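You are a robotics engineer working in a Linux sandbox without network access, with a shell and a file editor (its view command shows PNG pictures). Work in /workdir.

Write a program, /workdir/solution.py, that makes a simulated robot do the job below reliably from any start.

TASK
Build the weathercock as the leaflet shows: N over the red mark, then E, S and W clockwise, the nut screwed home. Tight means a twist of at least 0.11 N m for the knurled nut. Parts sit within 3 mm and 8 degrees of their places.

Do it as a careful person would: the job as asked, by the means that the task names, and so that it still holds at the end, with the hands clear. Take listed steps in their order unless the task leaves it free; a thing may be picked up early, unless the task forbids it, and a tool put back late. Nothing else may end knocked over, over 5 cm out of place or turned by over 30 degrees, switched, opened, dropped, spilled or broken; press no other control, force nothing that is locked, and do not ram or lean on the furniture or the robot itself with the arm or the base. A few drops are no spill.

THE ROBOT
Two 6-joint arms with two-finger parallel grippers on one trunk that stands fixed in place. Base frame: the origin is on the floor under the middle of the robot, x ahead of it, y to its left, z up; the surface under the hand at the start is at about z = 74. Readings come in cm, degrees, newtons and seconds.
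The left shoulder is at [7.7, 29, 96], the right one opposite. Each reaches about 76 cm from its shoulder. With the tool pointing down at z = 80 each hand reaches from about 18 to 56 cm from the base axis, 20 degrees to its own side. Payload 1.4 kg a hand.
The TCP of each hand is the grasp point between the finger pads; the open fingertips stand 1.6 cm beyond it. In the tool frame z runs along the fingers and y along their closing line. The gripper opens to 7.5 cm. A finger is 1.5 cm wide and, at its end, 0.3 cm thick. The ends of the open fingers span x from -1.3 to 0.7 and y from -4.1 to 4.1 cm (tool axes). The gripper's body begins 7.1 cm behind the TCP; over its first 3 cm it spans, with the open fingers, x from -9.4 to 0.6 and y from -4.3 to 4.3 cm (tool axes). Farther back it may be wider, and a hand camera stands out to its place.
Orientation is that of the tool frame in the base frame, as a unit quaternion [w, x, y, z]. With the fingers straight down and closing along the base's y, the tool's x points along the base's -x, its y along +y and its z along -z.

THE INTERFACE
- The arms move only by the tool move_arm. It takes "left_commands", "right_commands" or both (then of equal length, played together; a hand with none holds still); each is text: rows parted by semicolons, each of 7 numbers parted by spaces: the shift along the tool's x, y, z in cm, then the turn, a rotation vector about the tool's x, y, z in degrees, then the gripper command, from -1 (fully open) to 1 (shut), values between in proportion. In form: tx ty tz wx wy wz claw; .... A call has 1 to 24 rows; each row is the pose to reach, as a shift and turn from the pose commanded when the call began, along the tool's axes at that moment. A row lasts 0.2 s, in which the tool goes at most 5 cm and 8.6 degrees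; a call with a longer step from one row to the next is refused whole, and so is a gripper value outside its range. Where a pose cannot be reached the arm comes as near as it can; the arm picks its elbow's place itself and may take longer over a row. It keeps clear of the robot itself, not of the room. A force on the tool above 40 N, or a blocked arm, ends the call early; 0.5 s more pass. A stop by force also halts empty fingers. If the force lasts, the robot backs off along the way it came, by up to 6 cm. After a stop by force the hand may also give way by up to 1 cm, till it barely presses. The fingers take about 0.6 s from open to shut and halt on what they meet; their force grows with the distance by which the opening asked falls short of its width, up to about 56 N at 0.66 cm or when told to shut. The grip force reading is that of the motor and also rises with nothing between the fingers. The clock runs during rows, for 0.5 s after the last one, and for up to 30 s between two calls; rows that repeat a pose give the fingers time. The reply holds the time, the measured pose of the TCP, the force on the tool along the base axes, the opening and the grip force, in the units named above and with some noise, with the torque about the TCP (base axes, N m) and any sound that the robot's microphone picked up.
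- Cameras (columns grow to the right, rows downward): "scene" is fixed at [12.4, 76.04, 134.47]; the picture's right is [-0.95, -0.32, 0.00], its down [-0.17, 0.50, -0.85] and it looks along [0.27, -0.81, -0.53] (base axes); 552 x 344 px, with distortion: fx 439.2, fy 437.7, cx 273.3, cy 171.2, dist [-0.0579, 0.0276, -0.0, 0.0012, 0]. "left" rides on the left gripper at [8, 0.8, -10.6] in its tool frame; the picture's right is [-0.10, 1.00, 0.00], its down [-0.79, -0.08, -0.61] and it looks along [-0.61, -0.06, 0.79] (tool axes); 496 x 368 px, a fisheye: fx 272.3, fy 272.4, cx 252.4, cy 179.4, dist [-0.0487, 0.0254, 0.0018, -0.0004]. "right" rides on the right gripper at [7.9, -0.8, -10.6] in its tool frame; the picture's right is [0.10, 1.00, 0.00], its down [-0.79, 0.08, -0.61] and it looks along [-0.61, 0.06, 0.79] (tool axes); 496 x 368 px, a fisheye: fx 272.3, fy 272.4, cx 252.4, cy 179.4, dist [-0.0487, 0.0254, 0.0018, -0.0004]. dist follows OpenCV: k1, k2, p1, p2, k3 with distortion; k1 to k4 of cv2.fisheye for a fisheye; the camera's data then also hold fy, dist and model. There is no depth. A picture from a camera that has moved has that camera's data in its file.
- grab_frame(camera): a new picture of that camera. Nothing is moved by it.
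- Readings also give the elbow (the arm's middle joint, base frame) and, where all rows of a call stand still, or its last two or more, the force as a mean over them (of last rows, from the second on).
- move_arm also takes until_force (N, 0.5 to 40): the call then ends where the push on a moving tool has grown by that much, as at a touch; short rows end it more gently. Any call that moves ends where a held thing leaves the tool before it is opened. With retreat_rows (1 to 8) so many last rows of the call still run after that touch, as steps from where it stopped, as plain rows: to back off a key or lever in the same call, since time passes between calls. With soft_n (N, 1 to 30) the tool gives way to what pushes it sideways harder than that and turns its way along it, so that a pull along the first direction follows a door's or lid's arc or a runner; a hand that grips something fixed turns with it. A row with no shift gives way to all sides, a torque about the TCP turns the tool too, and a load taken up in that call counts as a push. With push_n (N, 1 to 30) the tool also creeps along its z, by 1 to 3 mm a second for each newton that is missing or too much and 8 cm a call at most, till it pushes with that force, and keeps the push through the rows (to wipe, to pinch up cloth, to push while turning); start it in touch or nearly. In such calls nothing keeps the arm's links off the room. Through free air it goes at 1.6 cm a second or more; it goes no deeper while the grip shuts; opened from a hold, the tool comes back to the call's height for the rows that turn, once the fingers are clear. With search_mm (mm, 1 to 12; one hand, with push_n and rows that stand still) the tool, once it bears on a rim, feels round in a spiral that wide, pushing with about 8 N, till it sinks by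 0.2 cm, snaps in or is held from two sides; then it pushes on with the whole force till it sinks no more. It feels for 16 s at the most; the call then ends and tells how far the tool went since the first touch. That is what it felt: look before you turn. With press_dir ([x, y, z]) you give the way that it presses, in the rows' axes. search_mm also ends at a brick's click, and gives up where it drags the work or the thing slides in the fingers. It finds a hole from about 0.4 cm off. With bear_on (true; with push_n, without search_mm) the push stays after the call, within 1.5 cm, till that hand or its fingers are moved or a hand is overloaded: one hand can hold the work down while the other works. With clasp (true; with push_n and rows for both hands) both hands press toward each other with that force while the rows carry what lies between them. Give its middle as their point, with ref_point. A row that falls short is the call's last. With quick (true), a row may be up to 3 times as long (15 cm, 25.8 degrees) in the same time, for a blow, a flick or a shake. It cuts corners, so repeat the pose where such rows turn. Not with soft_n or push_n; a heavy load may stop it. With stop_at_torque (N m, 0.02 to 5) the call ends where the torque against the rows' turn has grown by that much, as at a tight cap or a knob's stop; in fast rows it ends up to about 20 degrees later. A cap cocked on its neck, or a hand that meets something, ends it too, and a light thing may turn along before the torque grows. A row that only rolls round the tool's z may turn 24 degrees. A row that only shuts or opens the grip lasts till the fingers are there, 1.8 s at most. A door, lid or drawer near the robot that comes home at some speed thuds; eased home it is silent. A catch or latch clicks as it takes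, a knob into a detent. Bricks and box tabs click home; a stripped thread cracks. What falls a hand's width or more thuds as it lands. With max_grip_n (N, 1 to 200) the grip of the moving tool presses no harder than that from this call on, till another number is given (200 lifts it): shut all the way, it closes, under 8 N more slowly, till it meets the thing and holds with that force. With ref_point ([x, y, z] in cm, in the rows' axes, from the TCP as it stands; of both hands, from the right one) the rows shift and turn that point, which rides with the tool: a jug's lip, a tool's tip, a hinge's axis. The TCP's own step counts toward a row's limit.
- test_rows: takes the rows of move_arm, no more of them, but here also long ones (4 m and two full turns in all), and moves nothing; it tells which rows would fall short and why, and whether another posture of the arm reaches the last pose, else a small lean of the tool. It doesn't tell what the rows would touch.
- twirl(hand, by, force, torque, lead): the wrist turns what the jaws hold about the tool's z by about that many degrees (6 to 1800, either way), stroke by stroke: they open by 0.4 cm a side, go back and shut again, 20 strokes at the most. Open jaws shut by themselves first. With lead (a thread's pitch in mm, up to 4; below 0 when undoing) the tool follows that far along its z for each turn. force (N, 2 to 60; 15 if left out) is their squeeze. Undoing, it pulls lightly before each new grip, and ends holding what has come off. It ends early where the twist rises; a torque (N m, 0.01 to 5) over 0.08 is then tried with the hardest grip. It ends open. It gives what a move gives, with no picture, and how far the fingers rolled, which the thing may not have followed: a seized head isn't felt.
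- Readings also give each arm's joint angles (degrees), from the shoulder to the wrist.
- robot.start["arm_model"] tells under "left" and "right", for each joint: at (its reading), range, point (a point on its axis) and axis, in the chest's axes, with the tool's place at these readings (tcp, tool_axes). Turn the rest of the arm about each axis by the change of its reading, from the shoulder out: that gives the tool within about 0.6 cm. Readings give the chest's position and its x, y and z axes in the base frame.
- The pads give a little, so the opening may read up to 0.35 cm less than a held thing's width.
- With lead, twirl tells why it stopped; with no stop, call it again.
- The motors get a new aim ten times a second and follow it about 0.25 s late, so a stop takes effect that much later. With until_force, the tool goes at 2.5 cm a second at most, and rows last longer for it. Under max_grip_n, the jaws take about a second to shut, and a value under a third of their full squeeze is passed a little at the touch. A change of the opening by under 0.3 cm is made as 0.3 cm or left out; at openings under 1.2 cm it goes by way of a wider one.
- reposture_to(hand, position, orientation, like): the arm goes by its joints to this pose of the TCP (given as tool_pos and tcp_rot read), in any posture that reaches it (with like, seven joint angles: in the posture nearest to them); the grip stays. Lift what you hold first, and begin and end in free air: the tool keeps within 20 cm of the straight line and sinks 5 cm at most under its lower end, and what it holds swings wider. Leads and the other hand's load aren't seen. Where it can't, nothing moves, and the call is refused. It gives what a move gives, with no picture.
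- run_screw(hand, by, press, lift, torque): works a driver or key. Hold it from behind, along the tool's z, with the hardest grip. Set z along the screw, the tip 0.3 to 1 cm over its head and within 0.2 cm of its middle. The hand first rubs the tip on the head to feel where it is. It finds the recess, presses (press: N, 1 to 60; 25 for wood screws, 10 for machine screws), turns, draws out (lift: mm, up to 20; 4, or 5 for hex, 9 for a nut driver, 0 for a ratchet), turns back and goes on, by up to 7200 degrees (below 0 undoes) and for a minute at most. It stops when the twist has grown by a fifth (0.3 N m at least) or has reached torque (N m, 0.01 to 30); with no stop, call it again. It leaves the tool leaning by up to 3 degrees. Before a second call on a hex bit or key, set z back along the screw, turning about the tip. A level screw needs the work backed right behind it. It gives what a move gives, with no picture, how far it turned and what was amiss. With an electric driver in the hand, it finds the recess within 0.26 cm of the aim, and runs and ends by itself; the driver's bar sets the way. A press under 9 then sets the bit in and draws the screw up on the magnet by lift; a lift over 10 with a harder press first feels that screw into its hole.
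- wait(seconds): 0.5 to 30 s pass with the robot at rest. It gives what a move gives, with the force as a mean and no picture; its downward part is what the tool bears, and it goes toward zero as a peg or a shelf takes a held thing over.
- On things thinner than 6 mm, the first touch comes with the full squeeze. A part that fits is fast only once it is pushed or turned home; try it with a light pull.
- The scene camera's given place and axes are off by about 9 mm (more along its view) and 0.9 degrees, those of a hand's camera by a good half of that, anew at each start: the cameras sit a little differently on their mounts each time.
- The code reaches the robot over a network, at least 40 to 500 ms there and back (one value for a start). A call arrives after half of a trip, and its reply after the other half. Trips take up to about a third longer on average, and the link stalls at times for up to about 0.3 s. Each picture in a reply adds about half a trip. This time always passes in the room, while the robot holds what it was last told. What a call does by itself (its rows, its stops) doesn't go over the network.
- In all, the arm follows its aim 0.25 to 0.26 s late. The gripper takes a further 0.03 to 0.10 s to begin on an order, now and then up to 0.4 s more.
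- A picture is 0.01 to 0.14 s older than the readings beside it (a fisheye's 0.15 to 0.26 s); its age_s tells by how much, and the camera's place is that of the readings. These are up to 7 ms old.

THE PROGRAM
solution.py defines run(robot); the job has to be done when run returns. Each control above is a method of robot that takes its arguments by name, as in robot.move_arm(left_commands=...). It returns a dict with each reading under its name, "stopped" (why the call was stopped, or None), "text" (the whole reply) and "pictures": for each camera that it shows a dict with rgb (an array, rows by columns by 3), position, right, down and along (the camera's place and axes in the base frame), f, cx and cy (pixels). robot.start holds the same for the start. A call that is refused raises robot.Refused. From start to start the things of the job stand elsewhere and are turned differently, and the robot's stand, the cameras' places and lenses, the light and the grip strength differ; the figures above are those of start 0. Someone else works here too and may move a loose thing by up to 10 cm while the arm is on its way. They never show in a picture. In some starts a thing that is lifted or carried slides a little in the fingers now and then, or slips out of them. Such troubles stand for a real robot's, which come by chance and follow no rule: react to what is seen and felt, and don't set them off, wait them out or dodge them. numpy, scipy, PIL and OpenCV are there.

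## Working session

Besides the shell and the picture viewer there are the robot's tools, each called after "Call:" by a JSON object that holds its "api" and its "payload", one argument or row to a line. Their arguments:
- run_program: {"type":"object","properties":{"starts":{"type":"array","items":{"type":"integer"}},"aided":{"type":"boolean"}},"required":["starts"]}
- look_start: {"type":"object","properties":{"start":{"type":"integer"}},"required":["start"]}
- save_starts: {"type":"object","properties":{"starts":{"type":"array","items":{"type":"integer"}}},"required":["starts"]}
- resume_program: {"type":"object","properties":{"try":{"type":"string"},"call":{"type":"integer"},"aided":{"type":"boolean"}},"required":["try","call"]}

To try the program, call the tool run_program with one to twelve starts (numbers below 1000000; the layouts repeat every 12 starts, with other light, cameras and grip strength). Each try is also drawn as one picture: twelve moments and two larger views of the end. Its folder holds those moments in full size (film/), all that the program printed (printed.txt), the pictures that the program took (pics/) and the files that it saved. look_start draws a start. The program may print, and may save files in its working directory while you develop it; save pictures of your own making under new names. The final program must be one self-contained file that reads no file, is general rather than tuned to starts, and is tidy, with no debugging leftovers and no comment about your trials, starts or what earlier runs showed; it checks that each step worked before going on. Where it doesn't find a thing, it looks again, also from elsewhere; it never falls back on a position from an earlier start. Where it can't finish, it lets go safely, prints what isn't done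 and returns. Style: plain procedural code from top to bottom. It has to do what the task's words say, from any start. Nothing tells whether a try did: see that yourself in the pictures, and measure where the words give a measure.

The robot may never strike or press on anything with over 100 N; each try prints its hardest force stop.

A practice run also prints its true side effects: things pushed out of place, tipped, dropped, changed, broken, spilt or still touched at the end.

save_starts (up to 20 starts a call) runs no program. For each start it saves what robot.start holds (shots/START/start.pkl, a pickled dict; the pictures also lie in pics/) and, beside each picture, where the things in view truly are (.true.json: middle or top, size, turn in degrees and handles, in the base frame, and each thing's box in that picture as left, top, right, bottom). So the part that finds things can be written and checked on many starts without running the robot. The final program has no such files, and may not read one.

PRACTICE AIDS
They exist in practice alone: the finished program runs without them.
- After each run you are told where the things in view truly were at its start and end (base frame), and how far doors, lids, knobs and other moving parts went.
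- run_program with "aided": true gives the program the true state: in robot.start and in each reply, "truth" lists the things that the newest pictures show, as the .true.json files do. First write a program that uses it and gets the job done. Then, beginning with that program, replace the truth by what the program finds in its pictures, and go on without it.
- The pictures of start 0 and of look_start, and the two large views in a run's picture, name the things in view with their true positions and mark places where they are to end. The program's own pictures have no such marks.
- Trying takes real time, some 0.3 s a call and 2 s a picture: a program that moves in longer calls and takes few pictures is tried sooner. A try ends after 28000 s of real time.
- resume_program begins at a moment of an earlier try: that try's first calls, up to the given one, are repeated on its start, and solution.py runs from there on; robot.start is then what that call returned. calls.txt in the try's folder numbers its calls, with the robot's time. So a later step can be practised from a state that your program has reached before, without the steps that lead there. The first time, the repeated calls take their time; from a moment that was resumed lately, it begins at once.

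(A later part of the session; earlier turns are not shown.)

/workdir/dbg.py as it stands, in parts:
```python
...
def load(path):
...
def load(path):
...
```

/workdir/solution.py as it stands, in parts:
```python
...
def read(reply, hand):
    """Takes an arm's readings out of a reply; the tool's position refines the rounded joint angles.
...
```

Call:
{"api": "run_program", "payload": {
  "starts": [1012,1013,1014,1015,1016,1017,1018,1019,1020,1022],
  "aided": false
}}

```text
start 1012: the program ran to its end; ended at 2900 s after 1250 calls; force stops 0; side effects: none; picture: runs/038_start1012/film.png
truly, at the start (base frame, cm): large copper ball middle [32.9, 15.4, 76.3], turned -123.0 degrees; compass hub middle [61.1, 11.0, 75.5], turned 81.0 degrees; north arm middle [48.9, 13.4, 74.6], turned 84.0 degrees; east arm middle [69.9, 33.5, 74.6], turned -124.0 degrees; south arm middle [34.6, 5.3, 74.6], turned 134.0 degrees; west arm middle [52.2, 32.9, 75.7], turned 28.0 degrees; small copper ball middle [38.0, -46.0, 75.6], turned -51.0 degrees; bearing ring middle [49.0, -28.9, 74.4], turned 64.0 degrees; wind arrow middle [37.4, -18.3, 75.2], turned -157.0 degrees; copper cockerel middle [70.6, -35.3, 79.1], turned -83.0 degrees; knurled nut middle [54.4, -16.8, 74.6], turned -105.0 degrees; weathercock foot middle [54.0, -4.0, 83.8], turned -90.0 degrees
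truly, at the end (base frame, cm): large copper ball middle [54.0, -4.1, 78.7], turned -3.0 degrees; compass hub middle [53.9, -4.1, 82.5], turned 87.0 degrees; north arm middle [47.2, -3.8, 83.0], turned 177.0 degrees; east arm middle [54.3, 2.7, 83.0], turned 87.0 degrees; south arm middle [60.8, -4.4, 83.0], turned -3.0 degrees; west arm middle [53.6, -11.0, 83.1], turned -93.0 degrees; small copper ball middle [54.0, -4.1, 85.6], turned -45.0 degrees; bearing ring middle [53.9, -4.1, 87.6], turned 140.0 degrees; wind arrow middle [53.9, -4.0, 89.2], turned -73.0 degrees; copper cockerel middle [53.7, -3.5, 96.9], turned -71.0 degrees; knurled nut middle [53.9, -4.1, 91.2], turned -131.0 degrees
Trouble: the left arm did not get there (stopped in row 7 (left hand): the held thing left the tool; the commanded pose is now the measured one).
Trouble: the left arm did not get there (stopped in row 9 (left hand): the held thing left the tool; the commanded pose is now the measured one).
Trouble: the right arm did not get there (stopped in row 7 (right hand): the held thing left the tool; the commanded pose is now the measured one).
The nut is home; it held a twist of 0.24 N m.
The weathercock is built.

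start 1013: the program ran to its end; ended at 2450 s after 1025 calls; force stops 0; side effects: none; picture: runs/038_start1013/film.png
truly, at the start (base frame, cm): large copper ball middle [35.7, 14.5, 76.3], turned 57.0 degrees; compass hub middle [44.2, 33.2, 75.5], turned 142.0 degrees; north arm middle [43.1, 47.5, 74.6], turned -69.0 degrees; east arm middle [69.2, 32.5, 74.6], turned 175.0 degrees; south arm middle [75.1, 42.6, 74.6], turned -157.0 degrees; west arm middle [59.1, 31.3, 74.6], turned 71.0 degrees; small copper ball middle [35.8, 3.5, 75.6], turned -87.0 degrees; bearing ring middle [49.5, 0.5, 74.4], turned 151.0 degrees; wind arrow middle [48.1, -24.2, 75.2], turned -161.0 degrees; copper cockerel middle [62.5, -1.7, 79.1], turned -129.0 degrees; knurled nut middle [43.9, -3.0, 74.6], turned 65.0 degrees; weathercock foot middle [59.0, 16.0, 83.8], turned -90.0 degrees
truly, at the end (base frame, cm): large copper ball middle [59.0, 16.0, 78.7], turned 47.0 degrees; compass hub middle [58.9, 16.0, 82.5], turned 180.0 degrees; north arm middle [52.2, 16.0, 83.0], turned 180.0 degrees; east arm middle [59.0, 22.8, 83.0], turned 90.0 degrees; west arm middle [58.9, 9.1, 83.1], turned -90.0 degrees; small copper ball middle [58.9, 16.0, 85.6], turned -21.0 degrees; bearing ring middle [58.9, 16.0, 87.6], turned 147.0 degrees; wind arrow middle [58.9, 16.0, 89.2], turned -73.0 degrees; copper cockerel middle [58.7, 16.5, 96.9], turned -71.0 degrees; knurled nut middle [58.9, 16.0, 91.2], turned 123.0 degrees
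Trouble: the large ball is not where it was.
The nut is home; it held a twist of 0.28 N m.
The weathercock is built.

start 1014: the program ran to its end; ended at 2087 s after 918 calls; force stops 0; side effects: none; picture: runs/038_start1014/film.png
truly, at the start (base frame, cm): large copper ball middle [30.5, 38.9, 76.3], turned -57.0 degrees; compass hub middle [50.3, 26.8, 75.5], turned -154.0 degrees; north arm middle [58.5, 46.1, 74.6], turned -177.0 degrees; east arm middle [63.9, 29.1, 74.6], turned -109.0 degrees; south arm middle [34.8, 12.1, 74.6], turned -111.0 degrees; west arm middle [32.8, 26.6, 74.6], turned 128.0 degrees; small copper ball middle [55.2, -5.9, 75.6], turned 27.0 degrees; bearing ring middle [66.0, 9.4, 74.4], turned 74.0 degrees; wind arrow middle [27.8, -14.5, 75.2], turned 101.0 degrees; copper cockerel middle [47.5, -19.3, 79.1], turned 68.0 degrees; knurled nut middle [45.5, -1.7, 74.6], turned -153.0 degrees; weathercock foot middle [54.0, 11.0, 83.8], turned -90.0 degrees
truly, at the end (base frame, cm): large copper ball middle [54.0, 11.0, 78.7], turned -90.0 degrees; compass hub middle [54.0, 11.0, 82.5], turned 179.0 degrees; north arm middle [47.2, 11.1, 83.0], turned 179.0 degrees; east arm middle [54.1, 17.8, 83.0], turned 89.0 degrees; south arm middle [60.8, 10.9, 83.0], turned -1.0 degrees; west arm middle [53.9, 4.1, 83.1], turned -91.0 degrees; small copper ball middle [53.9, 11.0, 85.6], turned 8.0 degrees; bearing ring middle [54.0, 11.0, 87.6], turned 80.0 degrees; wind arrow middle [53.9, 11.0, 89.2], turned -74.0 degrees; copper cockerel middle [53.7, 11.5, 96.9], turned -73.0 degrees; knurled nut middle [53.9, 11.0, 91.2], turned 179.0 degrees
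The nut is home; it held a twist of 0.23 N m.
The weathercock is built.

start 1015: the program ran to its end; ended at 2336 s after 991 calls; force stops 0; side effects: none; picture: runs/038_start1015/film.png
truly, at the start (base frame, cm): large copper ball middle [46.0, 16.6, 76.3], turned -11.0 degrees; compass hub middle [35.1, -4.5, 75.5], turned 60.0 degrees; north arm middle [65.8, 33.9, 74.6], turned 69.0 degrees; east arm middle [31.5, 28.8, 74.6], turned -51.0 degrees; south arm middle [36.1, 10.0, 74.6], turned 124.0 degrees; west arm middle [56.1, 17.5, 74.6], turned 46.0 degrees; small copper ball middle [45.0, -32.5, 75.6], turned 42.0 degrees; bearing ring middle [46.3, -25.7, 74.4], turned 45.0 degrees; wind arrow middle [38.1, -16.1, 75.2], turned 2.0 degrees; copper cockerel middle [66.6, -18.9, 79.1], turned 100.0 degrees; knurled nut middle [53.3, -34.0, 74.6], turned -119.0 degrees; weathercock foot middle [54.0, 1.0, 83.8], turned -90.0 degrees
truly, at the end (base frame, cm): large copper ball middle [53.9, 1.1, 78.7], turned -14.0 degrees; compass hub middle [54.0, 1.0, 82.5], turned 90.0 degrees; north arm middle [47.2, 1.1, 83.0], turned 180.0 degrees; east arm middle [54.0, 7.8, 83.0], turned 90.0 degrees; south arm middle [60.8, 1.0, 83.0], turned 0.0 degrees; west arm middle [53.9, -5.9, 83.1], turned -90.0 degrees; small copper ball middle [53.9, 1.0, 85.6], turned 132.0 degrees; bearing ring middle [54.0, 1.0, 87.6], turned 137.0 degrees; wind arrow middle [53.9, 1.0, 89.2], turned -74.0 degrees; copper cockerel middle [53.7, 1.6, 96.9], turned -69.0 degrees; knurled nut middle [53.9, 1.0, 91.2], turned -112.0 degrees
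The nut is home; it held a twist of 0.33 N m.
The weathercock is built.

start 1016: the program ran to its end; ended at 2344 s after 971 calls; force stops 0; side effects: none; picture: runs/038_start1016/film.png
truly, at the start (base frame, cm): large copper ball middle [45.9, 24.7, 76.3], turned -114.0 degrees; compass hub middle [56.7, 20.4, 75.5], turned -30.0 degrees; north arm middle [35.4, 19.4, 74.6], turned -138.0 degrees; east arm middle [66.4, 21.5, 74.6], turned 91.0 degrees; south arm middle [39.2, 40.9, 74.6], turned -34.0 degrees; west arm middle [42.4, 9.3, 74.6], turned -179.0 degrees; small copper ball middle [45.8, -30.3, 75.6], turned -20.0 degrees; bearing ring middle [45.9, -17.2, 74.4], turned 144.0 degrees; wind arrow middle [27.3, -25.6, 75.2], turned -44.0 degrees; copper cockerel middle [70.8, -28.6, 79.1], turned -125.0 degrees; knurled nut middle [60.1, -13.0, 74.6], turned 95.0 degrees; weathercock foot middle [54.0, 1.0, 83.8], turned -90.0 degrees
truly, at the end (base frame, cm): large copper ball middle [53.7, 1.1, 78.7], turned -141.0 degrees; compass hub middle [53.7, 1.0, 82.5], turned -93.0 degrees; north arm middle [46.9, 1.3, 83.0], turned 177.0 degrees; east arm middle [54.1, 7.8, 83.0], turned 87.0 degrees; south arm middle [60.5, 0.7, 83.0], turned -3.0 degrees; west arm middle [53.4, -5.9, 83.1], turned -93.0 degrees; small copper ball middle [53.7, 1.0, 85.6], turned 54.0 degrees; bearing ring middle [53.7, 1.0, 87.6], turned 122.0 degrees; wind arrow middle [53.7, 1.1, 89.2], turned -72.0 degrees; copper cockerel middle [53.5, 1.6, 96.9], turned -69.0 degrees; knurled nut middle [53.7, 1.0, 91.2], turned 95.0 degrees
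The nut is home; it held a twist of 0.30 N m.
The weathercock is built.

start 1017: the program ran to its end; ended at 2321 s after 944 calls; force stops 0; side effects: none; picture: runs/038_start1017/film.png
truly, at the start (base frame, cm): large copper ball middle [37.5, 12.6, 76.3], turned 127.0 degrees; compass hub middle [66.4, 31.8, 75.5], turned 6.0 degrees; north arm middle [37.3, 45.2, 74.6], turned -3.0 degrees; east arm middle [70.8, 52.6, 74.6], turned -40.0 degrees; south arm middle [35.9, 26.8, 74.6], turned -105.0 degrees; west arm middle [52.9, 26.3, 74.6], turned 145.0 degrees; small copper ball middle [45.1, -25.6, 75.6], turned -161.0 degrees; bearing ring middle [55.3, -9.5, 74.4], turned -80.0 degrees; wind arrow middle [48.6, -1.7, 75.2], turned 12.0 degrees; copper cockerel middle [34.5, -22.9, 79.1], turned -26.0 degrees; knurled nut middle [65.7, 0.7, 74.6], turned 85.0 degrees; weathercock foot middle [54.0, 11.0, 83.8], turned -90.0 degrees
truly, at the end (base frame, cm): large copper ball middle [54.0, 11.0, 78.7], turned 122.0 degrees; compass hub middle [54.0, 10.9, 82.5], turned -1.0 degrees; north arm middle [47.2, 11.1, 83.0], turned 179.0 degrees; east arm middle [54.2, 17.7, 83.0], turned 89.0 degrees; south arm middle [60.8, 10.8, 83.0], turned -1.0 degrees; west arm middle [53.8, 4.0, 83.1], turned -91.0 degrees; small copper ball middle [54.0, 11.0, 85.6], turned 175.0 degrees; bearing ring middle [54.0, 11.0, 87.6], turned -61.0 degrees; wind arrow middle [54.0, 11.0, 89.2], turned -74.0 degrees; copper cockerel middle [53.8, 11.5, 96.9], turned -70.0 degrees; knurled nut middle [54.0, 11.0, 91.2], turned 85.0 degrees
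The nut is home; it held a twist of 0.28 N m.
The weathercock is built.

start 1018: the program ran to its end; ended at 2321 s after 975 calls; force stops 0; side effects: none; picture: runs/038_start1018/film.png
truly, at the start (base frame, cm): large copper ball middle [25.7, 21.1, 76.3], turned 50.0 degrees; compass hub middle [51.3, 17.3, 75.5], turned 147.0 degrees; north arm middle [47.8, 40.7, 74.6], turned -14.0 degrees; east arm middle [41.0, 24.4, 75.8], turned 86.0 degrees; south arm middle [67.4, 36.8, 74.6], turned 116.0 degrees; west arm middle [34.6, 25.1, 74.6], turned -146.0 degrees; small copper ball middle [68.8, -12.2, 75.6], turned -83.0 degrees; bearing ring middle [35.4, -6.5, 74.4], turned 166.0 degrees; wind arrow middle [34.5, -38.9, 75.2], turned -178.0 degrees; copper cockerel middle [48.1, -25.3, 79.1], turned 2.0 degrees; knurled nut middle [52.5, -19.1, 74.6], turned -13.0 degrees; weathercock foot middle [54.0, 1.0, 83.8], turned -90.0 degrees
truly, at the end (base frame, cm): large copper ball middle [53.9, 0.9, 78.7], turned -172.0 degrees; compass hub middle [54.0, 1.0, 82.5], turned 92.0 degrees; north arm middle [47.2, 0.7, 83.0], turned -178.0 degrees; east arm middle [53.7, 7.8, 83.0], turned 92.0 degrees; south arm middle [60.8, 1.2, 83.0], turned 2.0 degrees; west arm middle [54.2, -5.9, 83.1], turned -88.0 degrees; small copper ball middle [54.0, 0.9, 85.6], turned -49.0 degrees; bearing ring middle [53.9, 1.0, 87.6], turned 115.0 degrees; wind arrow middle [53.9, 1.0, 89.2], turned -72.0 degrees; copper cockerel middle [53.8, 1.6, 96.9], turned -69.0 degrees; knurled nut middle [53.9, 1.0, 91.2], turned 45.0 degrees
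The nut is home; it held a twist of 0.33 N m.
Trouble: the right arm did not get there (stopped in row 7 (right hand): the held thing left the tool; the commanded pose is now the measured one).
The weathercock is built.

start 1019: the program ran to its end; ended at 2176 s after 973 calls; force stops 1, the hardest at 40 N; side effects: none; picture: runs/038_start1019/film.png
truly, at the start (base frame, cm): large copper ball middle [47.4, 25.3, 76.3], turned -47.0 degrees; compass hub middle [57.6, 26.2, 75.5], turned 173.0 degrees; north arm middle [62.9, 39.2, 74.6], turned 61.0 degrees; east arm middle [47.8, 50.3, 75.8], turned 65.0 degrees; south arm middle [38.9, 35.1, 74.6], turned -37.0 degrees; west arm middle [33.5, 10.4, 74.6], turned -90.0 degrees; small copper ball middle [38.5, -3.0, 75.6], turned -31.0 degrees; bearing ring middle [67.7, -19.3, 74.4], turned -133.0 degrees; wind arrow middle [47.1, -10.9, 75.2], turned -79.0 degrees; copper cockerel middle [60.4, -5.4, 79.1], turned -114.0 degrees; knurled nut middle [37.9, -29.2, 74.6], turned -120.0 degrees; weathercock foot middle [54.0, 11.0, 83.8], turned -90.0 degrees
truly, at the end (base frame, cm): large copper ball middle [53.7, 11.0, 78.7], turned -58.0 degrees; compass hub middle [53.7, 11.0, 82.5], turned 176.0 degrees; north arm middle [46.9, 11.4, 83.0], turned 176.0 degrees; east arm middle [54.2, 17.7, 83.0], turned 86.0 degrees; south arm middle [60.5, 10.5, 83.0], turned -4.0 degrees; west arm middle [53.2, 4.1, 83.1], turned -94.0 degrees; small copper ball middle [53.7, 11.0, 85.6], turned 7.0 degrees; bearing ring middle [53.7, 11.0, 87.6], turned -82.0 degrees; wind arrow middle [53.7, 10.9, 89.2], turned -73.0 degrees; copper cockerel middle [53.5, 11.5, 96.9], turned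 -72.0 degrees; knurled nut middle [53.7, 11.0, 91.2], turned -89.0 degrees
Trouble: the left arm did not get there (stopped in row 7 (left hand): the force on the tool passed its limit at 40 N (the readings are from after the stop); the commanded pose is now the measured one).
Trouble: the left arm did not get there (out of reach).
The nut is home; it held a twist of 0.26 N m.
The weathercock is built.

start 1020: the program ran to its end; ended at 2115 s after 913 calls; force stops 0; side effects: none; picture: runs/038_start1020/film.png
truly, at the start (base frame, cm): large copper ball middle [54.5, 34.2, 76.3], turned -177.0 degrees; compass hub middle [29.0, -3.4, 75.5], turned -35.0 degrees; north arm middle [60.9, 13.8, 74.6], turned 27.0 degrees; east arm middle [44.9, 14.4, 74.6], turned -1.0 degrees; south arm middle [34.9, 16.6, 74.6], turned -29.0 degrees; west arm middle [43.0, -3.2, 74.6], turned -67.0 degrees; small copper ball middle [47.5, -29.6, 75.6], turned 73.0 degrees; bearing ring middle [55.6, -23.0, 74.4], turned -138.0 degrees; wind arrow middle [27.9, -21.9, 75.2], turned 45.0 degrees; copper cockerel middle [64.9, -26.6, 79.1], turned -64.0 degrees; knurled nut middle [59.1, -15.2, 74.6], turned -43.0 degrees; weathercock foot middle [54.0, -4.0, 83.8], turned -90.0 degrees
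truly, at the end (base frame, cm): large copper ball middle [54.0, -4.1, 78.7], turned 81.0 degrees; compass hub middle [54.0, -4.0, 82.5], turned 93.0 degrees; north arm middle [47.2, -4.4, 83.0], turned -177.0 degrees; east arm middle [53.7, 2.7, 83.0], turned 93.0 degrees; south arm middle [60.8, -3.7, 83.0], turned 3.0 degrees; west arm middle [54.4, -11.0, 83.1], turned -87.0 degrees; small copper ball middle [54.0, -4.1, 85.6], turned 143.0 degrees; bearing ring middle [54.0, -4.0, 87.6], turned -81.0 degrees; wind arrow middle [54.0, -4.0, 89.2], turned -69.0 degrees; copper cockerel middle [53.8, -3.5, 96.9], turned -70.0 degrees; knurled nut middle [54.0, -4.0, 91.2], turned -41.0 degrees
The nut is home; it held a twist of 0.23 N m.
The weathercock is built.

start 1022: the program ran to its end; ended at 2061 s after 917 calls; force stops 0; side effects: none; picture: runs/038_start1022/film.png
truly, at the start (base frame, cm): large copper ball middle [38.5, 17.9, 76.3], turned -5.0 degrees; compass hub middle [50.5, 45.9, 75.5], turned 4.0 degrees; north arm middle [31.4, 24.7, 74.6], turned -6.0 degrees; east arm middle [64.3, 29.5, 74.6], turned 99.0 degrees; south arm middle [55.8, 18.5, 74.6], turned 159.0 degrees; west arm middle [39.1, 1.8, 74.6], turned 146.0 degrees; small copper ball middle [52.8, -27.5, 75.6], turned -2.0 degrees; bearing ring middle [50.5, -19.4, 74.4], turned 98.0 degrees; wind arrow middle [51.4, -41.5, 75.2], turned 17.0 degrees; copper cockerel middle [34.9, -22.8, 79.1], turned -160.0 degrees; knurled nut middle [60.4, -16.8, 74.6], turned -79.0 degrees
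truly, at the end (base frame, cm): large copper ball middle [53.8, 1.0, 78.7], turned -39.0 degrees; compass hub middle [53.8, 1.0, 82.5], turned 1.0 degrees; north arm middle [47.0, 0.9, 83.0], turned -179.0 degrees; east arm middle [53.7, 7.8, 83.0], turned 91.0 degrees; south arm middle [60.6, 1.0, 83.0], turned 1.0 degrees; west arm middle [53.9, -5.9, 83.1], turned -89.0 degrees; small copper ball middle [53.9, 0.9, 85.6], turned 2.0 degrees; bearing ring middle [53.8, 1.0, 87.6], turned 151.0 degrees; wind arrow middle [53.8, 1.0, 89.2], turned -74.0 degrees; copper cockerel middle [53.6, 1.6, 96.9], turned -71.0 degrees; knurled nut middle [53.8, 1.0, 91.2], turned -66.0 degrees
The nut is home; it held a twist of 0.36 N m.
The weathercock is built.
```

```bash
cd /workdir && md5sum solution.py final_v2.py && ls runs | tail -15 && ls runs/038_start1013 runs/038_start1013/film && cat runs/038_start1013/printed.txt && echo ------- && cat runs/038_start1019/printed.txt
```

```text
75dd040e076a19717bcdcd34458fd06a  solution.py
75dd040e076a19717bcdcd34458fd06a  final_v2.py
035_start1009
035_start1010
035_start1011
036_start65
037_start65
038_start1012
038_start1013
038_start1014
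038_start1015
038_start1016
038_start1017
038_start1018
038_start1019
038_start1020
038_start1022
runs/038_start1013:
calls.txt
film
film.png
pics
printed.txt
solution.py

runs/038_start1013/film:
00_0s.png
01_56s.png
02_111s.png
03_189s.png
04_329s.png
05_522s.png
06_881s.png
07_1090s.png
08_1345s.png
09_1654s.png
10_2035s.png
11_2450s.png
Trouble: the large ball is not where it was.
The nut is home; it held a twist of 0.28 N m.
The weathercock is built.
-------
Trouble: the left arm did not get there (stopped in row 7 (left hand): the force on the tool passed its limit at 40 N (the readings are from after the stop); the commanded pose is now the measured one).
Trouble: the left arm did not get there (out of reach).
The nut is home; it held a twist of 0.26 N m.
The weathercock is built.
```

View /workdir/runs/038_start1013/film.png

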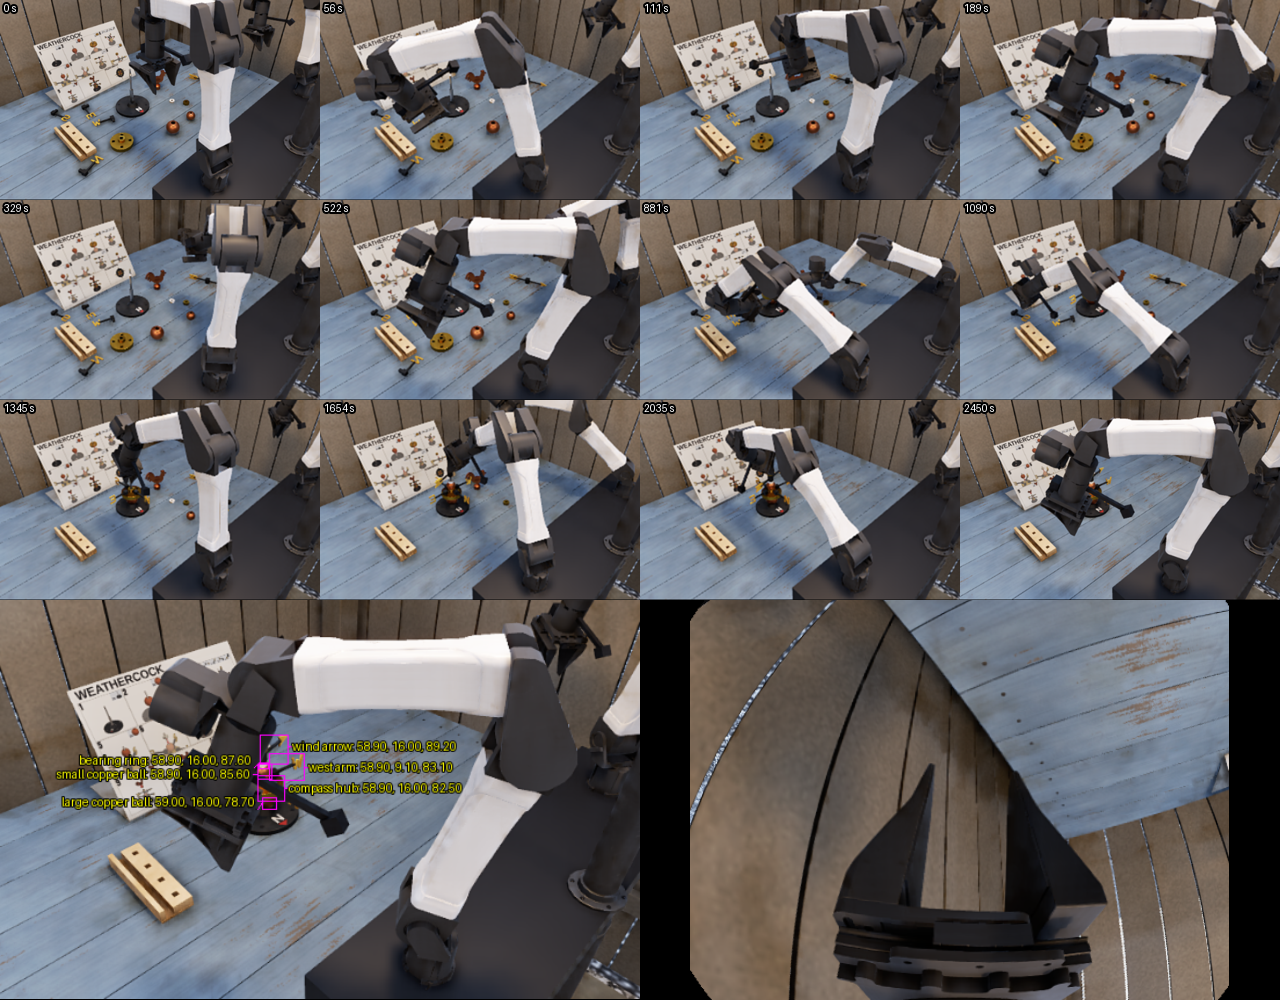

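View /workdir/runs/038_start1019/film.png

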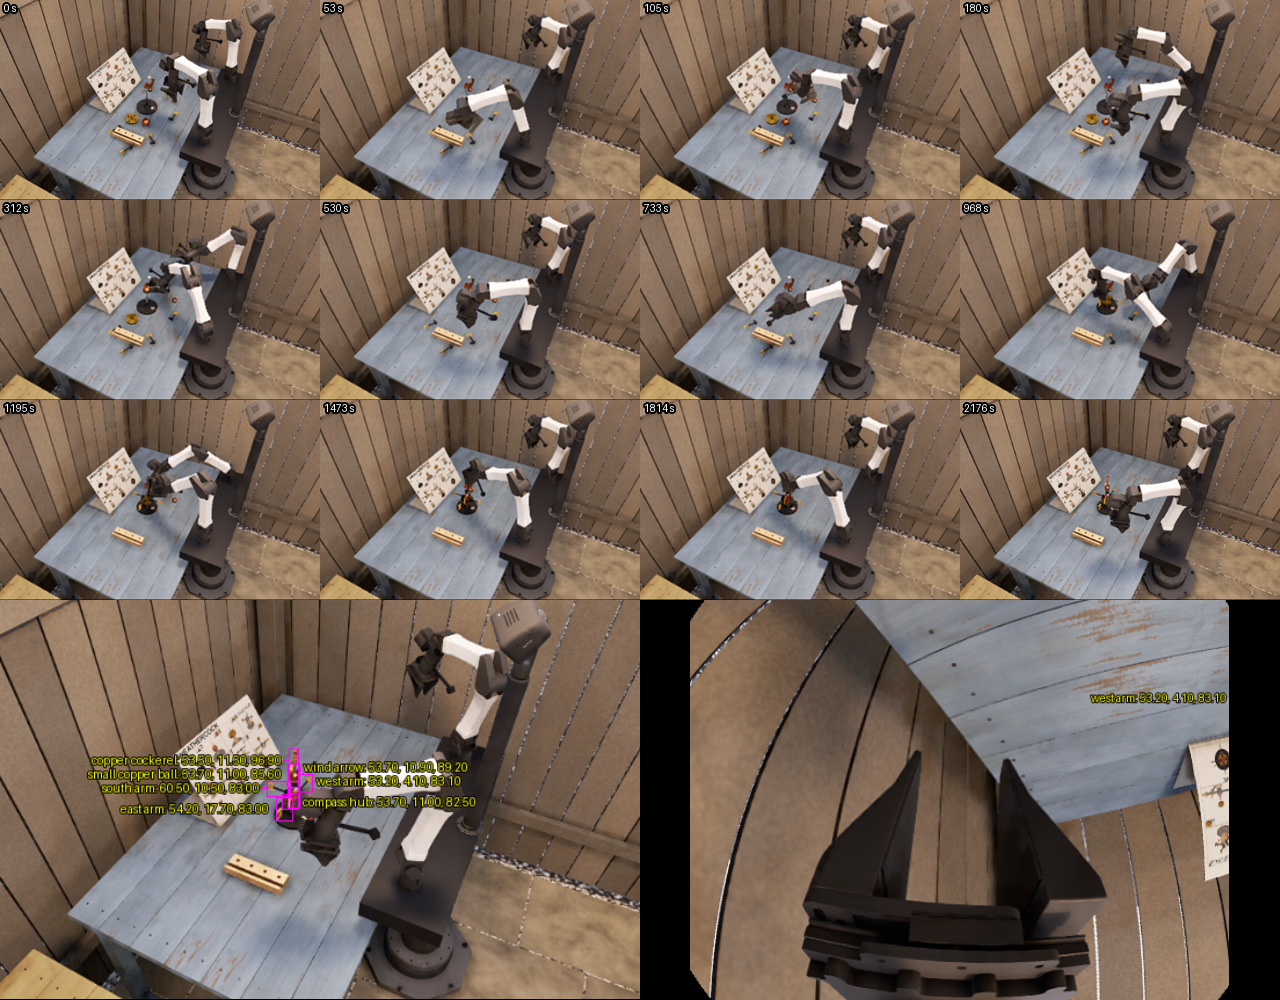

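```bash
cd /workdir && cat t60.py && ls runs/038_start1013/pics | tail -20 && tail -5 runs/038_start1013/calls.txt && head -5 runs/038_start1019/calls.txt && wc -l runs/038_start1019/calls.txt && ls runs/038_start1019/pics | wc -l && grep -n "did not get there" solution.py
```

```text
import sys,glob,os,cv2,numpy as np
run,t0,t1=sys.argv[1],float(sys.argv[2]),float(sys.argv[3])
times={int(l.split()[0]):float(l.split()[1]) for l in open(f'runs/{run}/calls.txt')}
ims=[]
for f in sorted(glob.glob(f'runs/{run}/pics/*.png'),key=lambda f:int(os.path.basename(f).split('_')[0])):
    n=int(os.path.basename(f).split('_')[0]); t=times.get(n-1,0)
    if t0<=t<=t1 and 'scene' not in f:
        im=cv2.resize(cv2.imread(f),None,fx=.66,fy=.66,interpolation=cv2.INTER_AREA); cv2.putText(im,'%s %.0fs'%(os.path.basename(f)[:-4],t),(4,16),0,.5,(0,255,255),1); ims.append(im)
print(len(ims))
ims=ims[:25]
while len(ims)%5: ims.append(ims[0]*0)
cv2.imwrite('v/a.png',np.vstack([np.hstack(ims[i:i+5]) for i in range(0,len(ims),5)]))
909_left.json
909_left.png
912_left.json
912_left.png
928_left.json
928_left.png
931_left.json
931_left.png
948_left.json
948_left.png
951_left.json
951_left.png
967_left.json
967_left.png
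970_left.json
970_left.png
986_left.json
986_left.png
989_left.json
989_left.png
1021 2435.8 s move_arm
1022 2438.7 s move_arm
1023 2438.9 s grab_frame
1024 2446.8 s move_arm
1025 2449.8 s move_arm
1 3.7 s move_arm
2 7.9 s move_arm
3 8.0 s grab_frame
4 13.6 s move_arm
5 14.6 s move_arm
973 runs/038_start1019/calls.txt
426
255:            raise Failed("the %s arm did not get there (%s)" % (hand, reply["stopped"] or "out of reach"))
```

```bash
cd /workdir && python t60.py 038_start1013 2250 2460
```

```text
10
```

View /workdir/v/a.png

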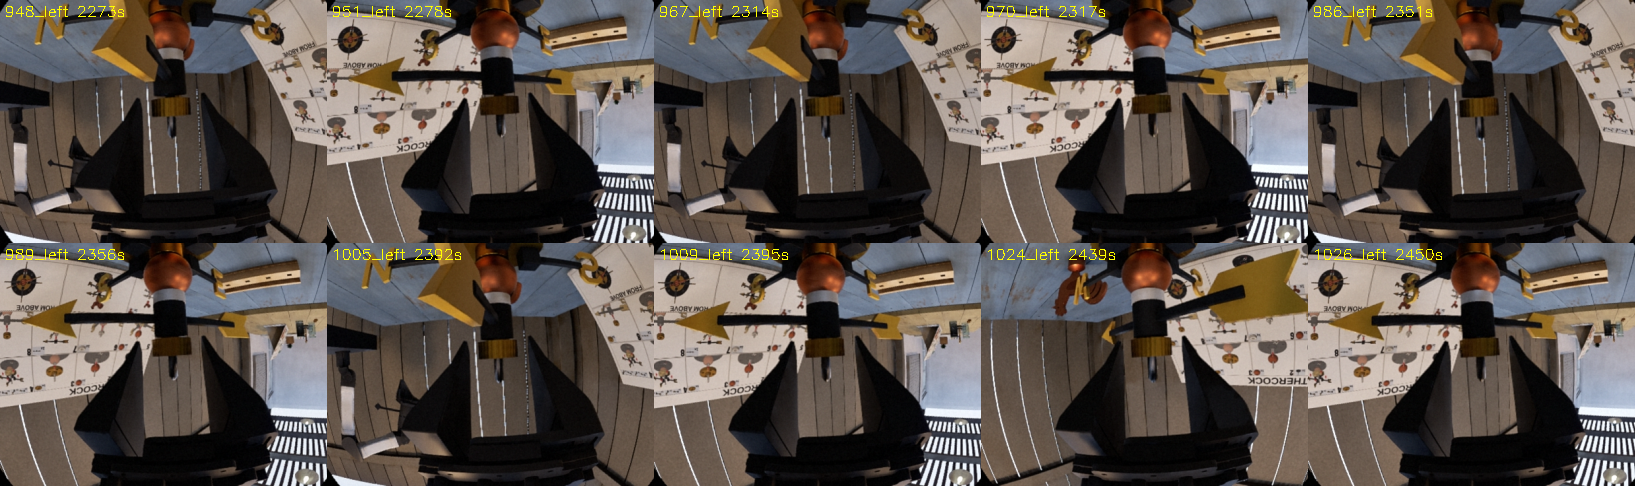

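```bash
cd /workdir && python - <<'E'
import glob,os,cv2,numpy as np
fs=sorted(glob.glob('runs/038_start1013/pics/*.png'),key=lambda f:int(os.path.basename(f).split('_')[0]))
print([os.path.basename(f) for f in fs[-12:]])
ims=[]
for f in fs[-6:]:
    im=cv2.resize(cv2.imread(f),(496,368)); cv2.putText(im,os.path.basename(f)[:-4],(4,16),0,.5,(0,255,255),1); ims.append(im)
cv2.imwrite('v/a.png',np.vstack([np.hstack(ims[:3]),np.hstack(ims[3:])]))
E
sed -n 200,275p solution.py; grep -n "Trouble" solution.py
```

```text
['1048_right.png', '1052_left.png', '1054_left.png', '1058_left.png', '1065_left.png', '1066_right.png', '1075_left.png', '1076_right.png', '1080_left.png', '1081_right.png', '1086_left.png', '1091_right.png']


def read(reply, hand):
    """Takes an arm's readings out of a reply; the tool's position refines the rounded joint angles.

    The first joint has backlash: the arm's swing follows its motor only once that is taken up.
    """
    arm = arms[hand]
    q = np.array(reply[hand + "_joint angles"], float)[[0, 1, 3, 4, 5, 6]]
    frames = chain(hand, q)
    moves = jacobian(hand, frames, frames[6, :3, 3])[:3]
    miss = np.array(reply[hand + "_tool_pos"]) - frames[6, :3, 3]
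    q += moves.T @ np.linalg.solve(moves @ moves.T + 0.01 * np.eye(3), miss)
    arm["motor"] = q.copy()
    q[0] = np.clip(arm.get("swing", q[0]), q[0] - BACKLASH, q[0] + BACKLASH)
    arm.update(q=q, swing=q[0], gap=reply[hand + "_finger_gap"], reply=reply)
    take_stance(hand, arm["stance"]["play"] if "stance" in arm else np.zeros(6))


def connect(robot):
    link["robot"] = robot
    take_as_stated(robot.start)
    for hand, arm in arms.items():
        read(robot.start, hand)
        arm.update(aim=arm["q"].copy(), way=np.zeros(6), bias=np.zeros(6), opening=WIDEST)


def tool(hand):
    """Where the tool truly is."""
    return arms[hand]["stance"]["frames"][6]


def send(hand, aims, **options):
    """Plays a list of joint aims as rows."""
    arm = arms[hand]
    poses = [chain(hand, arm["aim"])[6]]
    steps = []
    for before, after in zip([arm["aim"]] + aims, aims):
        distance, angle = gap_between(poses[-1], chain(hand, after)[6])
        count = max(1, math.ceil(max(distance / 4.2, angle / 7.5)))
        for k in range(1, count + 1):
            steps.append(before + (after - before) * k / count)
            poses.append(chain(hand, steps[-1])[6])
    claw = 1 - 2 * arm["opening"] / WIDEST
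    for first in range(0, len(steps), 24):
        rows = [np.r_[untwist(inverse(poses[first]) @ pose), claw] for pose in poses[first + 1:first + 25]]
        text = "; ".join(" ".join("%.4f" % value for value in row) for row in rows)
        try:
            reply = link["robot"].move_arm(**{hand + "_commands": text}, **options)
        except link["robot"].Refused as refusal:
            raise Failed("a move of the %s arm was refused (%s)" % (hand, refusal))
        read(reply, hand)
        arm["aim"] = steps[first + len(rows) - 1]
        if reply["stopped"] or any("out of reach" in key for key in reply):
            arm.update(aim=arm["motor"].copy(), way=np.zeros(6))
            raise Failed("the %s arm did not get there (%s)" % (hand, reply["stopped"] or "out of reach"))


def friction(hand, q):
    """How far a joint's aim has to lead before it moves; that grows with the weight on it."""
    return FRICTION[0] + FRICTION[1] * abs(weight_torque(hand, q))


def follow(hand, path, push=0.0):
    """Runs through joint readings, each joint's aim leading by its friction in the way that it goes, and by push."""
    arm = arms[hand]
    here, way, lead, aims = arm["q"].copy(), arm["way"].copy(), arm["bias"] + push, []
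    for q in path:
        moving = abs(q - here) > 0.025
        way = np.where(moving, np.sign(q - here), way)
        if not aims and (way != arm["way"]).any():
            aims.append(here + lead + 0.8 * friction(hand, here) * way)
        if moving[0] and way[0] * (here[0] - arm["swing"]) < 0:
            arm["swing"] = here[0]
        here = np.where(moving, q, here)
        aims.append(q + lead + friction(hand, q) * way)
2294:        print("Trouble: %s." % trouble)
```

View /workdir/v/a.png

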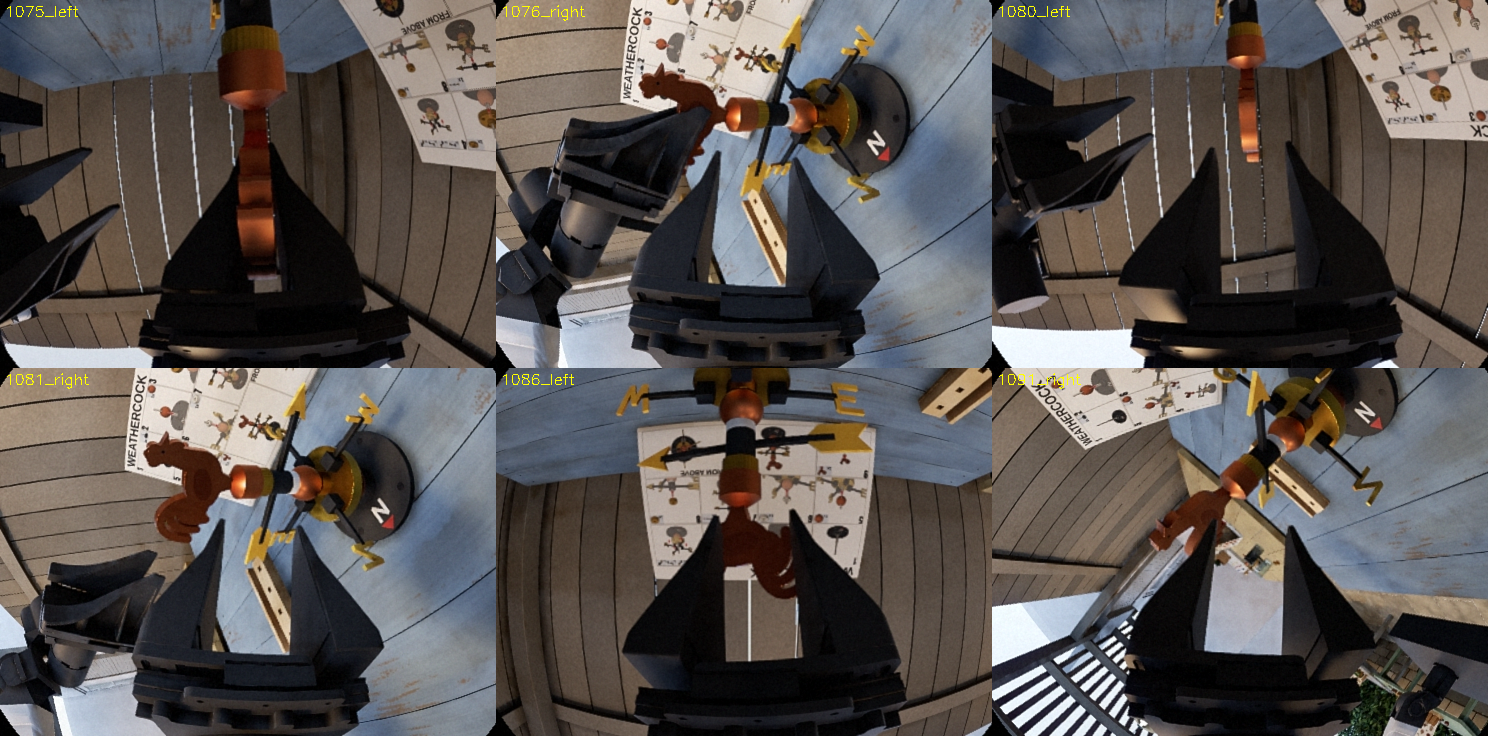

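```bash
cd /workdir && awk '{$1="";$2="";print}' runs/038_start1019/calls.txt | sort | uniq -c; python - <<'E'
import glob,os,json,numpy as np
fs=sorted(glob.glob('runs/038_start1019/pics/*.json'),key=lambda f:int(os.path.basename(f).split('_')[0]))
print(open(fs[5]).read()[:900])
for f in fs:
    if 'true' in f: continue
    d=json.load(open(f))
    print(os.path.basename(f)[:-5], np.round(d.get('position',[0,0,0]),0), end=' | ')
E
sed -n 2270,2400p solution.py
```

```text
    210   s grab_frame
    760   s move_arm
      3   s wait
{"position": [57.2, 17.19, 108.39], "right": [-0.9379, -0.0576, -0.3421], "down": [-0.2669, 0.7497, 0.6055], "along": [0.2217, 0.6593, -0.7185], "f": 272.3, "cx": 252.4, "cy": 179.4, "fy": 272.4, "dist": [-0.0487, 0.0254, 0.0018, -0.0004], "model": "fisheye", "age_s": 0.236}
000_left [ 20.  19. 113.] | 000_scene [ -6. 123. 205.] | 000_right [ 21. -42. 107.] | 004_left [ 21.  22. 105.] | 008_left [ 18.  -6. 101.] | 014_left [ 57.  17. 108.] | 018_left [ 31.  17. 109.] | 023_left [ 23.  44. 111.] | 029_left [ 40.  15. 106.] | 032_left [ 34.   1. 104.] | 038_left [ 27.  21. 107.] | 042_left [ 45.  22. 112.] | 046_left [ 21.  20. 106.] | 050_left [ 50.  25. 111.] | 054_left [ 43.  33. 107.] | 058_left [ 40.  58. 104.] | 064_right [ 21. -22. 104.] | 067_right [ 18.   6. 101.] | 073_right [ 57. -17. 109.] | 078_right [ 31. -18. 109.] | 082_right [ 23. -43. 111.] | 087_right [ 41. -15. 106.] | 089_right [ 34.  -1. 104.] | 094_right [ 27. -21. 107.] | 098_right [ 45. -22. 112.] | 101_right [ 21. -20. 106.] | 105_right [ 50. -25. 111.] | 108_right [ 43. -33. 107.] | 112_right [ 40. -58. 104.] | 117_left [42. 22. 94.] | 119_left [44. 23. 91.] | 125_left [45. 24. 94.] | 130_left [ 51.  10. 111.] | 131_right [ 46. -27. 107.] | 150_left [51. 10. 93.] |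 151_right [ 46. -27. 107.] | 156_left [48.  8. 96.] | 157_right [ 46. -27. 107.] | 166_left [39. 29. 80.] | 168_left [41. 28. 78.] | 174_left [42. 28. 80.] | 180_left [40. 11. 98.] | 181_right [ 57. -13. 102.] | 197_left [40. 11. 84.] | 198_right [ 57. -12. 102.] | 202_left [36. 11. 87.] | 203_right [ 57. -12. 102.] | 211_left [50. 44. 88.] | 213_left [52. 43. 85.] | 236_left [ 20.  23. 103.] | 239_left [ 16.  -7. 104.] | 242_left [ 55.  17. 112.] | 246_left [ 32.  18. 110.] | 249_left [ 22.  41. 112.] | 253_left [ 38.  12. 107.] | 255_left [ 34.   1. 105.] | 260_left [ 26.  18. 106.] | 263_left [ 44.  23. 113.] | 265_left [ 22.  20. 107.] | 273_left [ 21.  22. 102.] | 275_left [ 18.  -6. 101.] | 279_left [ 57.  17. 109.] | 283_left [ 31.  18. 109.] | 286_left [ 23.  42. 111.] | 290_left [ 40.  15. 107.] | 292_left [ 34.  -3. 105.] | 296_left [ 26.  24. 107.] | 299_left [ 45.  22. 113.] | 301_left [ 20.  19. 108.] | 303_left [ 50.  25. 111.] | 306_left [ 43.  30. 104.] | 310_left [ 36.  60. 100.] | 314_right [ 22. -23. 105.] | 317_right [13.  4. 99.] | 321_right [ 54. -15. 110.] | 325_right [ 31. -18. 109.] | 328_right [ 23. -42. 110.] | 332_right [ 40. -15. 107.] | 334_right [ 34.  -1. 105.] | 337_right [ 28. -20. 110.] | 341_right [ 45. -22. 112.] | 344_right [ 21. -17. 105.] | 346_right [ 49. -28. 118.] | 348_right [ 43. -33. 105.] | 351_right [ 41. -58. 105.] | 355_left [53. 46. 84.] | 357_left [54. 45. 81.] | 363_left [55. 44. 84.] | 369_left [ 49.  17. 101.] | 370_right [53. -8. 90.] | 381_left [50. 17. 98.] | 382_right [53. -8. 90.] | 386_left [ 49.  20. 102.] | 387_right [53. -8. 90.] | 392_left [43. 42. 94.] | 394_left [43. 42. 91.] | 403_left [43. 42. 93.] | 409_left [53.  7. 99.] | 410_right [22. 16. 94.] | 424_left [54.  7. 96.] | 425_right [22. 16. 94.] | 429_left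 [ 53.   6. 102.] | 430_right [22. 16. 94.] | 437_left [34. 33. 94.] | 440_left [35. 35. 91.] | 445_left [35. 37. 94.] | 451_left [56. 26. 89.] | 452_right [35.  5. 96.] | 466_left [57. 26. 85.] | 467_right [35.  5. 96.] | 472_left [58. 30. 88.] | 473_right [35.  5. 96.] | 479_right [33. -5. 79.] | 481_right [33. -2. 78.] | 485_right [33. -1. 81.] | 489_right [ 29. -18.  94.] | 495_right [ 29. -21.  94.] | 501_right [ 28. -16.  92.] | 503_right [ 27. -16.  90.] | 507_right [ 27. -17.  92.] | 514_left [32.  8. 97.] | 515_right [54. -5. 84.] | 528_left [32.  8. 97.] | 529_right [54. -5. 82.] | 533_left [32.  8. 97.] | 534_right [54. -9. 83.] | 540_left [33. 13. 82.] | 542_left [34. 11. 79.] | 549_left [34. 10. 82.] | 554_left [42. 18. 99.] | 555_right [ 49. -12. 101.] | 571_left [42. 18. 88.] | 572_right [ 49. -12. 101.] | 576_left [39. 19. 92.] | 577_right [ 49. -12. 101.] | 583_right [ 50. -15.  80.] | 585_right [ 52. -16.  78.] | 590_right [ 54. -16.  81.] | 598_left [ 42.  31. 102.] | 599_right [43.  3. 99.] | 610_left [ 42.  31. 102.] | 611_right [43.  3. 90.] | 615_left [ 42.  31. 102.] | 616_right [40.  1. 93.] | 625_left [43.  6. 80.] | 627_left [44.  4. 78.] | 631_left [44.  2. 81.] | 637_left [49. 25. 98.] | 638_right [ 30.   5. 102.] | 654_left [50. 24. 91.] | 655_right [ 30.   5. 102.] | 659_left [49. 27. 94.] | 660_right [ 30.   5. 102.] | 666_left [ 28. -14.  79.] | 668_left [ 29. -16.  77.] | 673_left [ 30. -17.  80.] | 679_left [41. 16. 98.] | 680_right [ 49. -12. 102.] | 688_left [40. 16. 93.] | 689_right [ 49. -12. 102.] | 693_left [37. 17. 96.] | 694_right [ 49. -12. 102.] | 699_left [37. 17. 96.] | 716_left [54. 25. 92.] | 719_left [45. -0. 93.] | 729_left [54. 25. 92.] | 732_left [45. -0. 93.] | 741_left [54. 25. 92.] | 744_left [45. -0. 92.] | 752_left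 [54. 25. 92.] | 755_left [45. -0. 92.] | 764_left [54. 25. 92.] | 767_left [45. -0. 92.] | 775_left [54. 25. 92.] | 778_left [45. -0. 92.] | 786_left [54. 25. 92.] | 789_left [45. -0. 92.] | 797_left [54. 25. 92.] | 800_left [45. -0. 92.] | 809_left [54. 25. 92.] | 812_left [45. -0. 92.] | 820_left [54. 25. 92.] | 823_left [45. -0. 92.] | 840_left [54. 25. 92.] | 843_left [44. -0. 92.] | 861_left [54. 25. 92.] | 864_left [44. -0. 92.] | 881_left [54. 25. 92.] | 884_left [44. -0. 92.] | 901_left [54. 25. 92.] | 904_left [45. -0. 92.] | 922_left [54. 25. 92.] | 925_left [45. -0. 92.] | 942_left [54. 25. 92.] | 945_left [45. -0. 92.] | 963_left [49. 24. 92.] | 966_left [44. -0. 92.] | 973_right [ 52. -25.  86.] | 975_right [ 54. -19.  81.] | 979_right [ 55. -18.  84.] | 982_right [ 30. -20.  84.] | 988_right [ 30. -28.  86.] | 992_left [30. 14. 86.] | 994_left [29.  8. 81.] | 1003_left [29.  7. 84.] | 1008_left [ 50.  24. 102.] | 1009_right [ 37.  -1. 100.] | 1019_left [50. 24. 98.] | 1020_right [ 37.  -1. 100.] | 1025_left [ 47.  32. 104.] | 1026_right [ 37.  -1. 100.] | 1032_left [35. 18. 99.] | 1037_right [ 42.  -6. 100.] |     return steps + ["pointing"] * (not things["cockerel"].get("pointed"))


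def build():
    """Does the open steps in the leaflet's order, in which the four arms are one step."""
    while to_do():
        step = to_do()[0]
        if step == "screwing":
            screw_home()
        elif step == "pointing":
            point_vanes()
        else:
            for name in order_of_arms() if step in LETTERS else [step]:
                if name != PARTS[0]:
                    clear_site(name)
                bring(name)


def attempt(*actions):
    """Runs some actions in turn; tells whether they all worked."""
    try:
        for action in actions:
            action()
    except (Failed, ValueError) as trouble:
        print("Trouble: %s." % trouble)
        return False
    return True


def run(robot):
    connect(robot)
    for name in ["foot", "leaflet", "rack"] + PARTS:
        lose(name)
    for troubles in range(12):
        if attempt(lambda: take_stock(troubles > 0), build):
            break
        if not (attempt(free_hands) or attempt(free_hands)):
            break
    for hand in HANDS:
        attempt(lambda: park(hand))
    print("Not done: %s." % ", ".join(to_do()) if to_do() else "The weathercock is built.")
```

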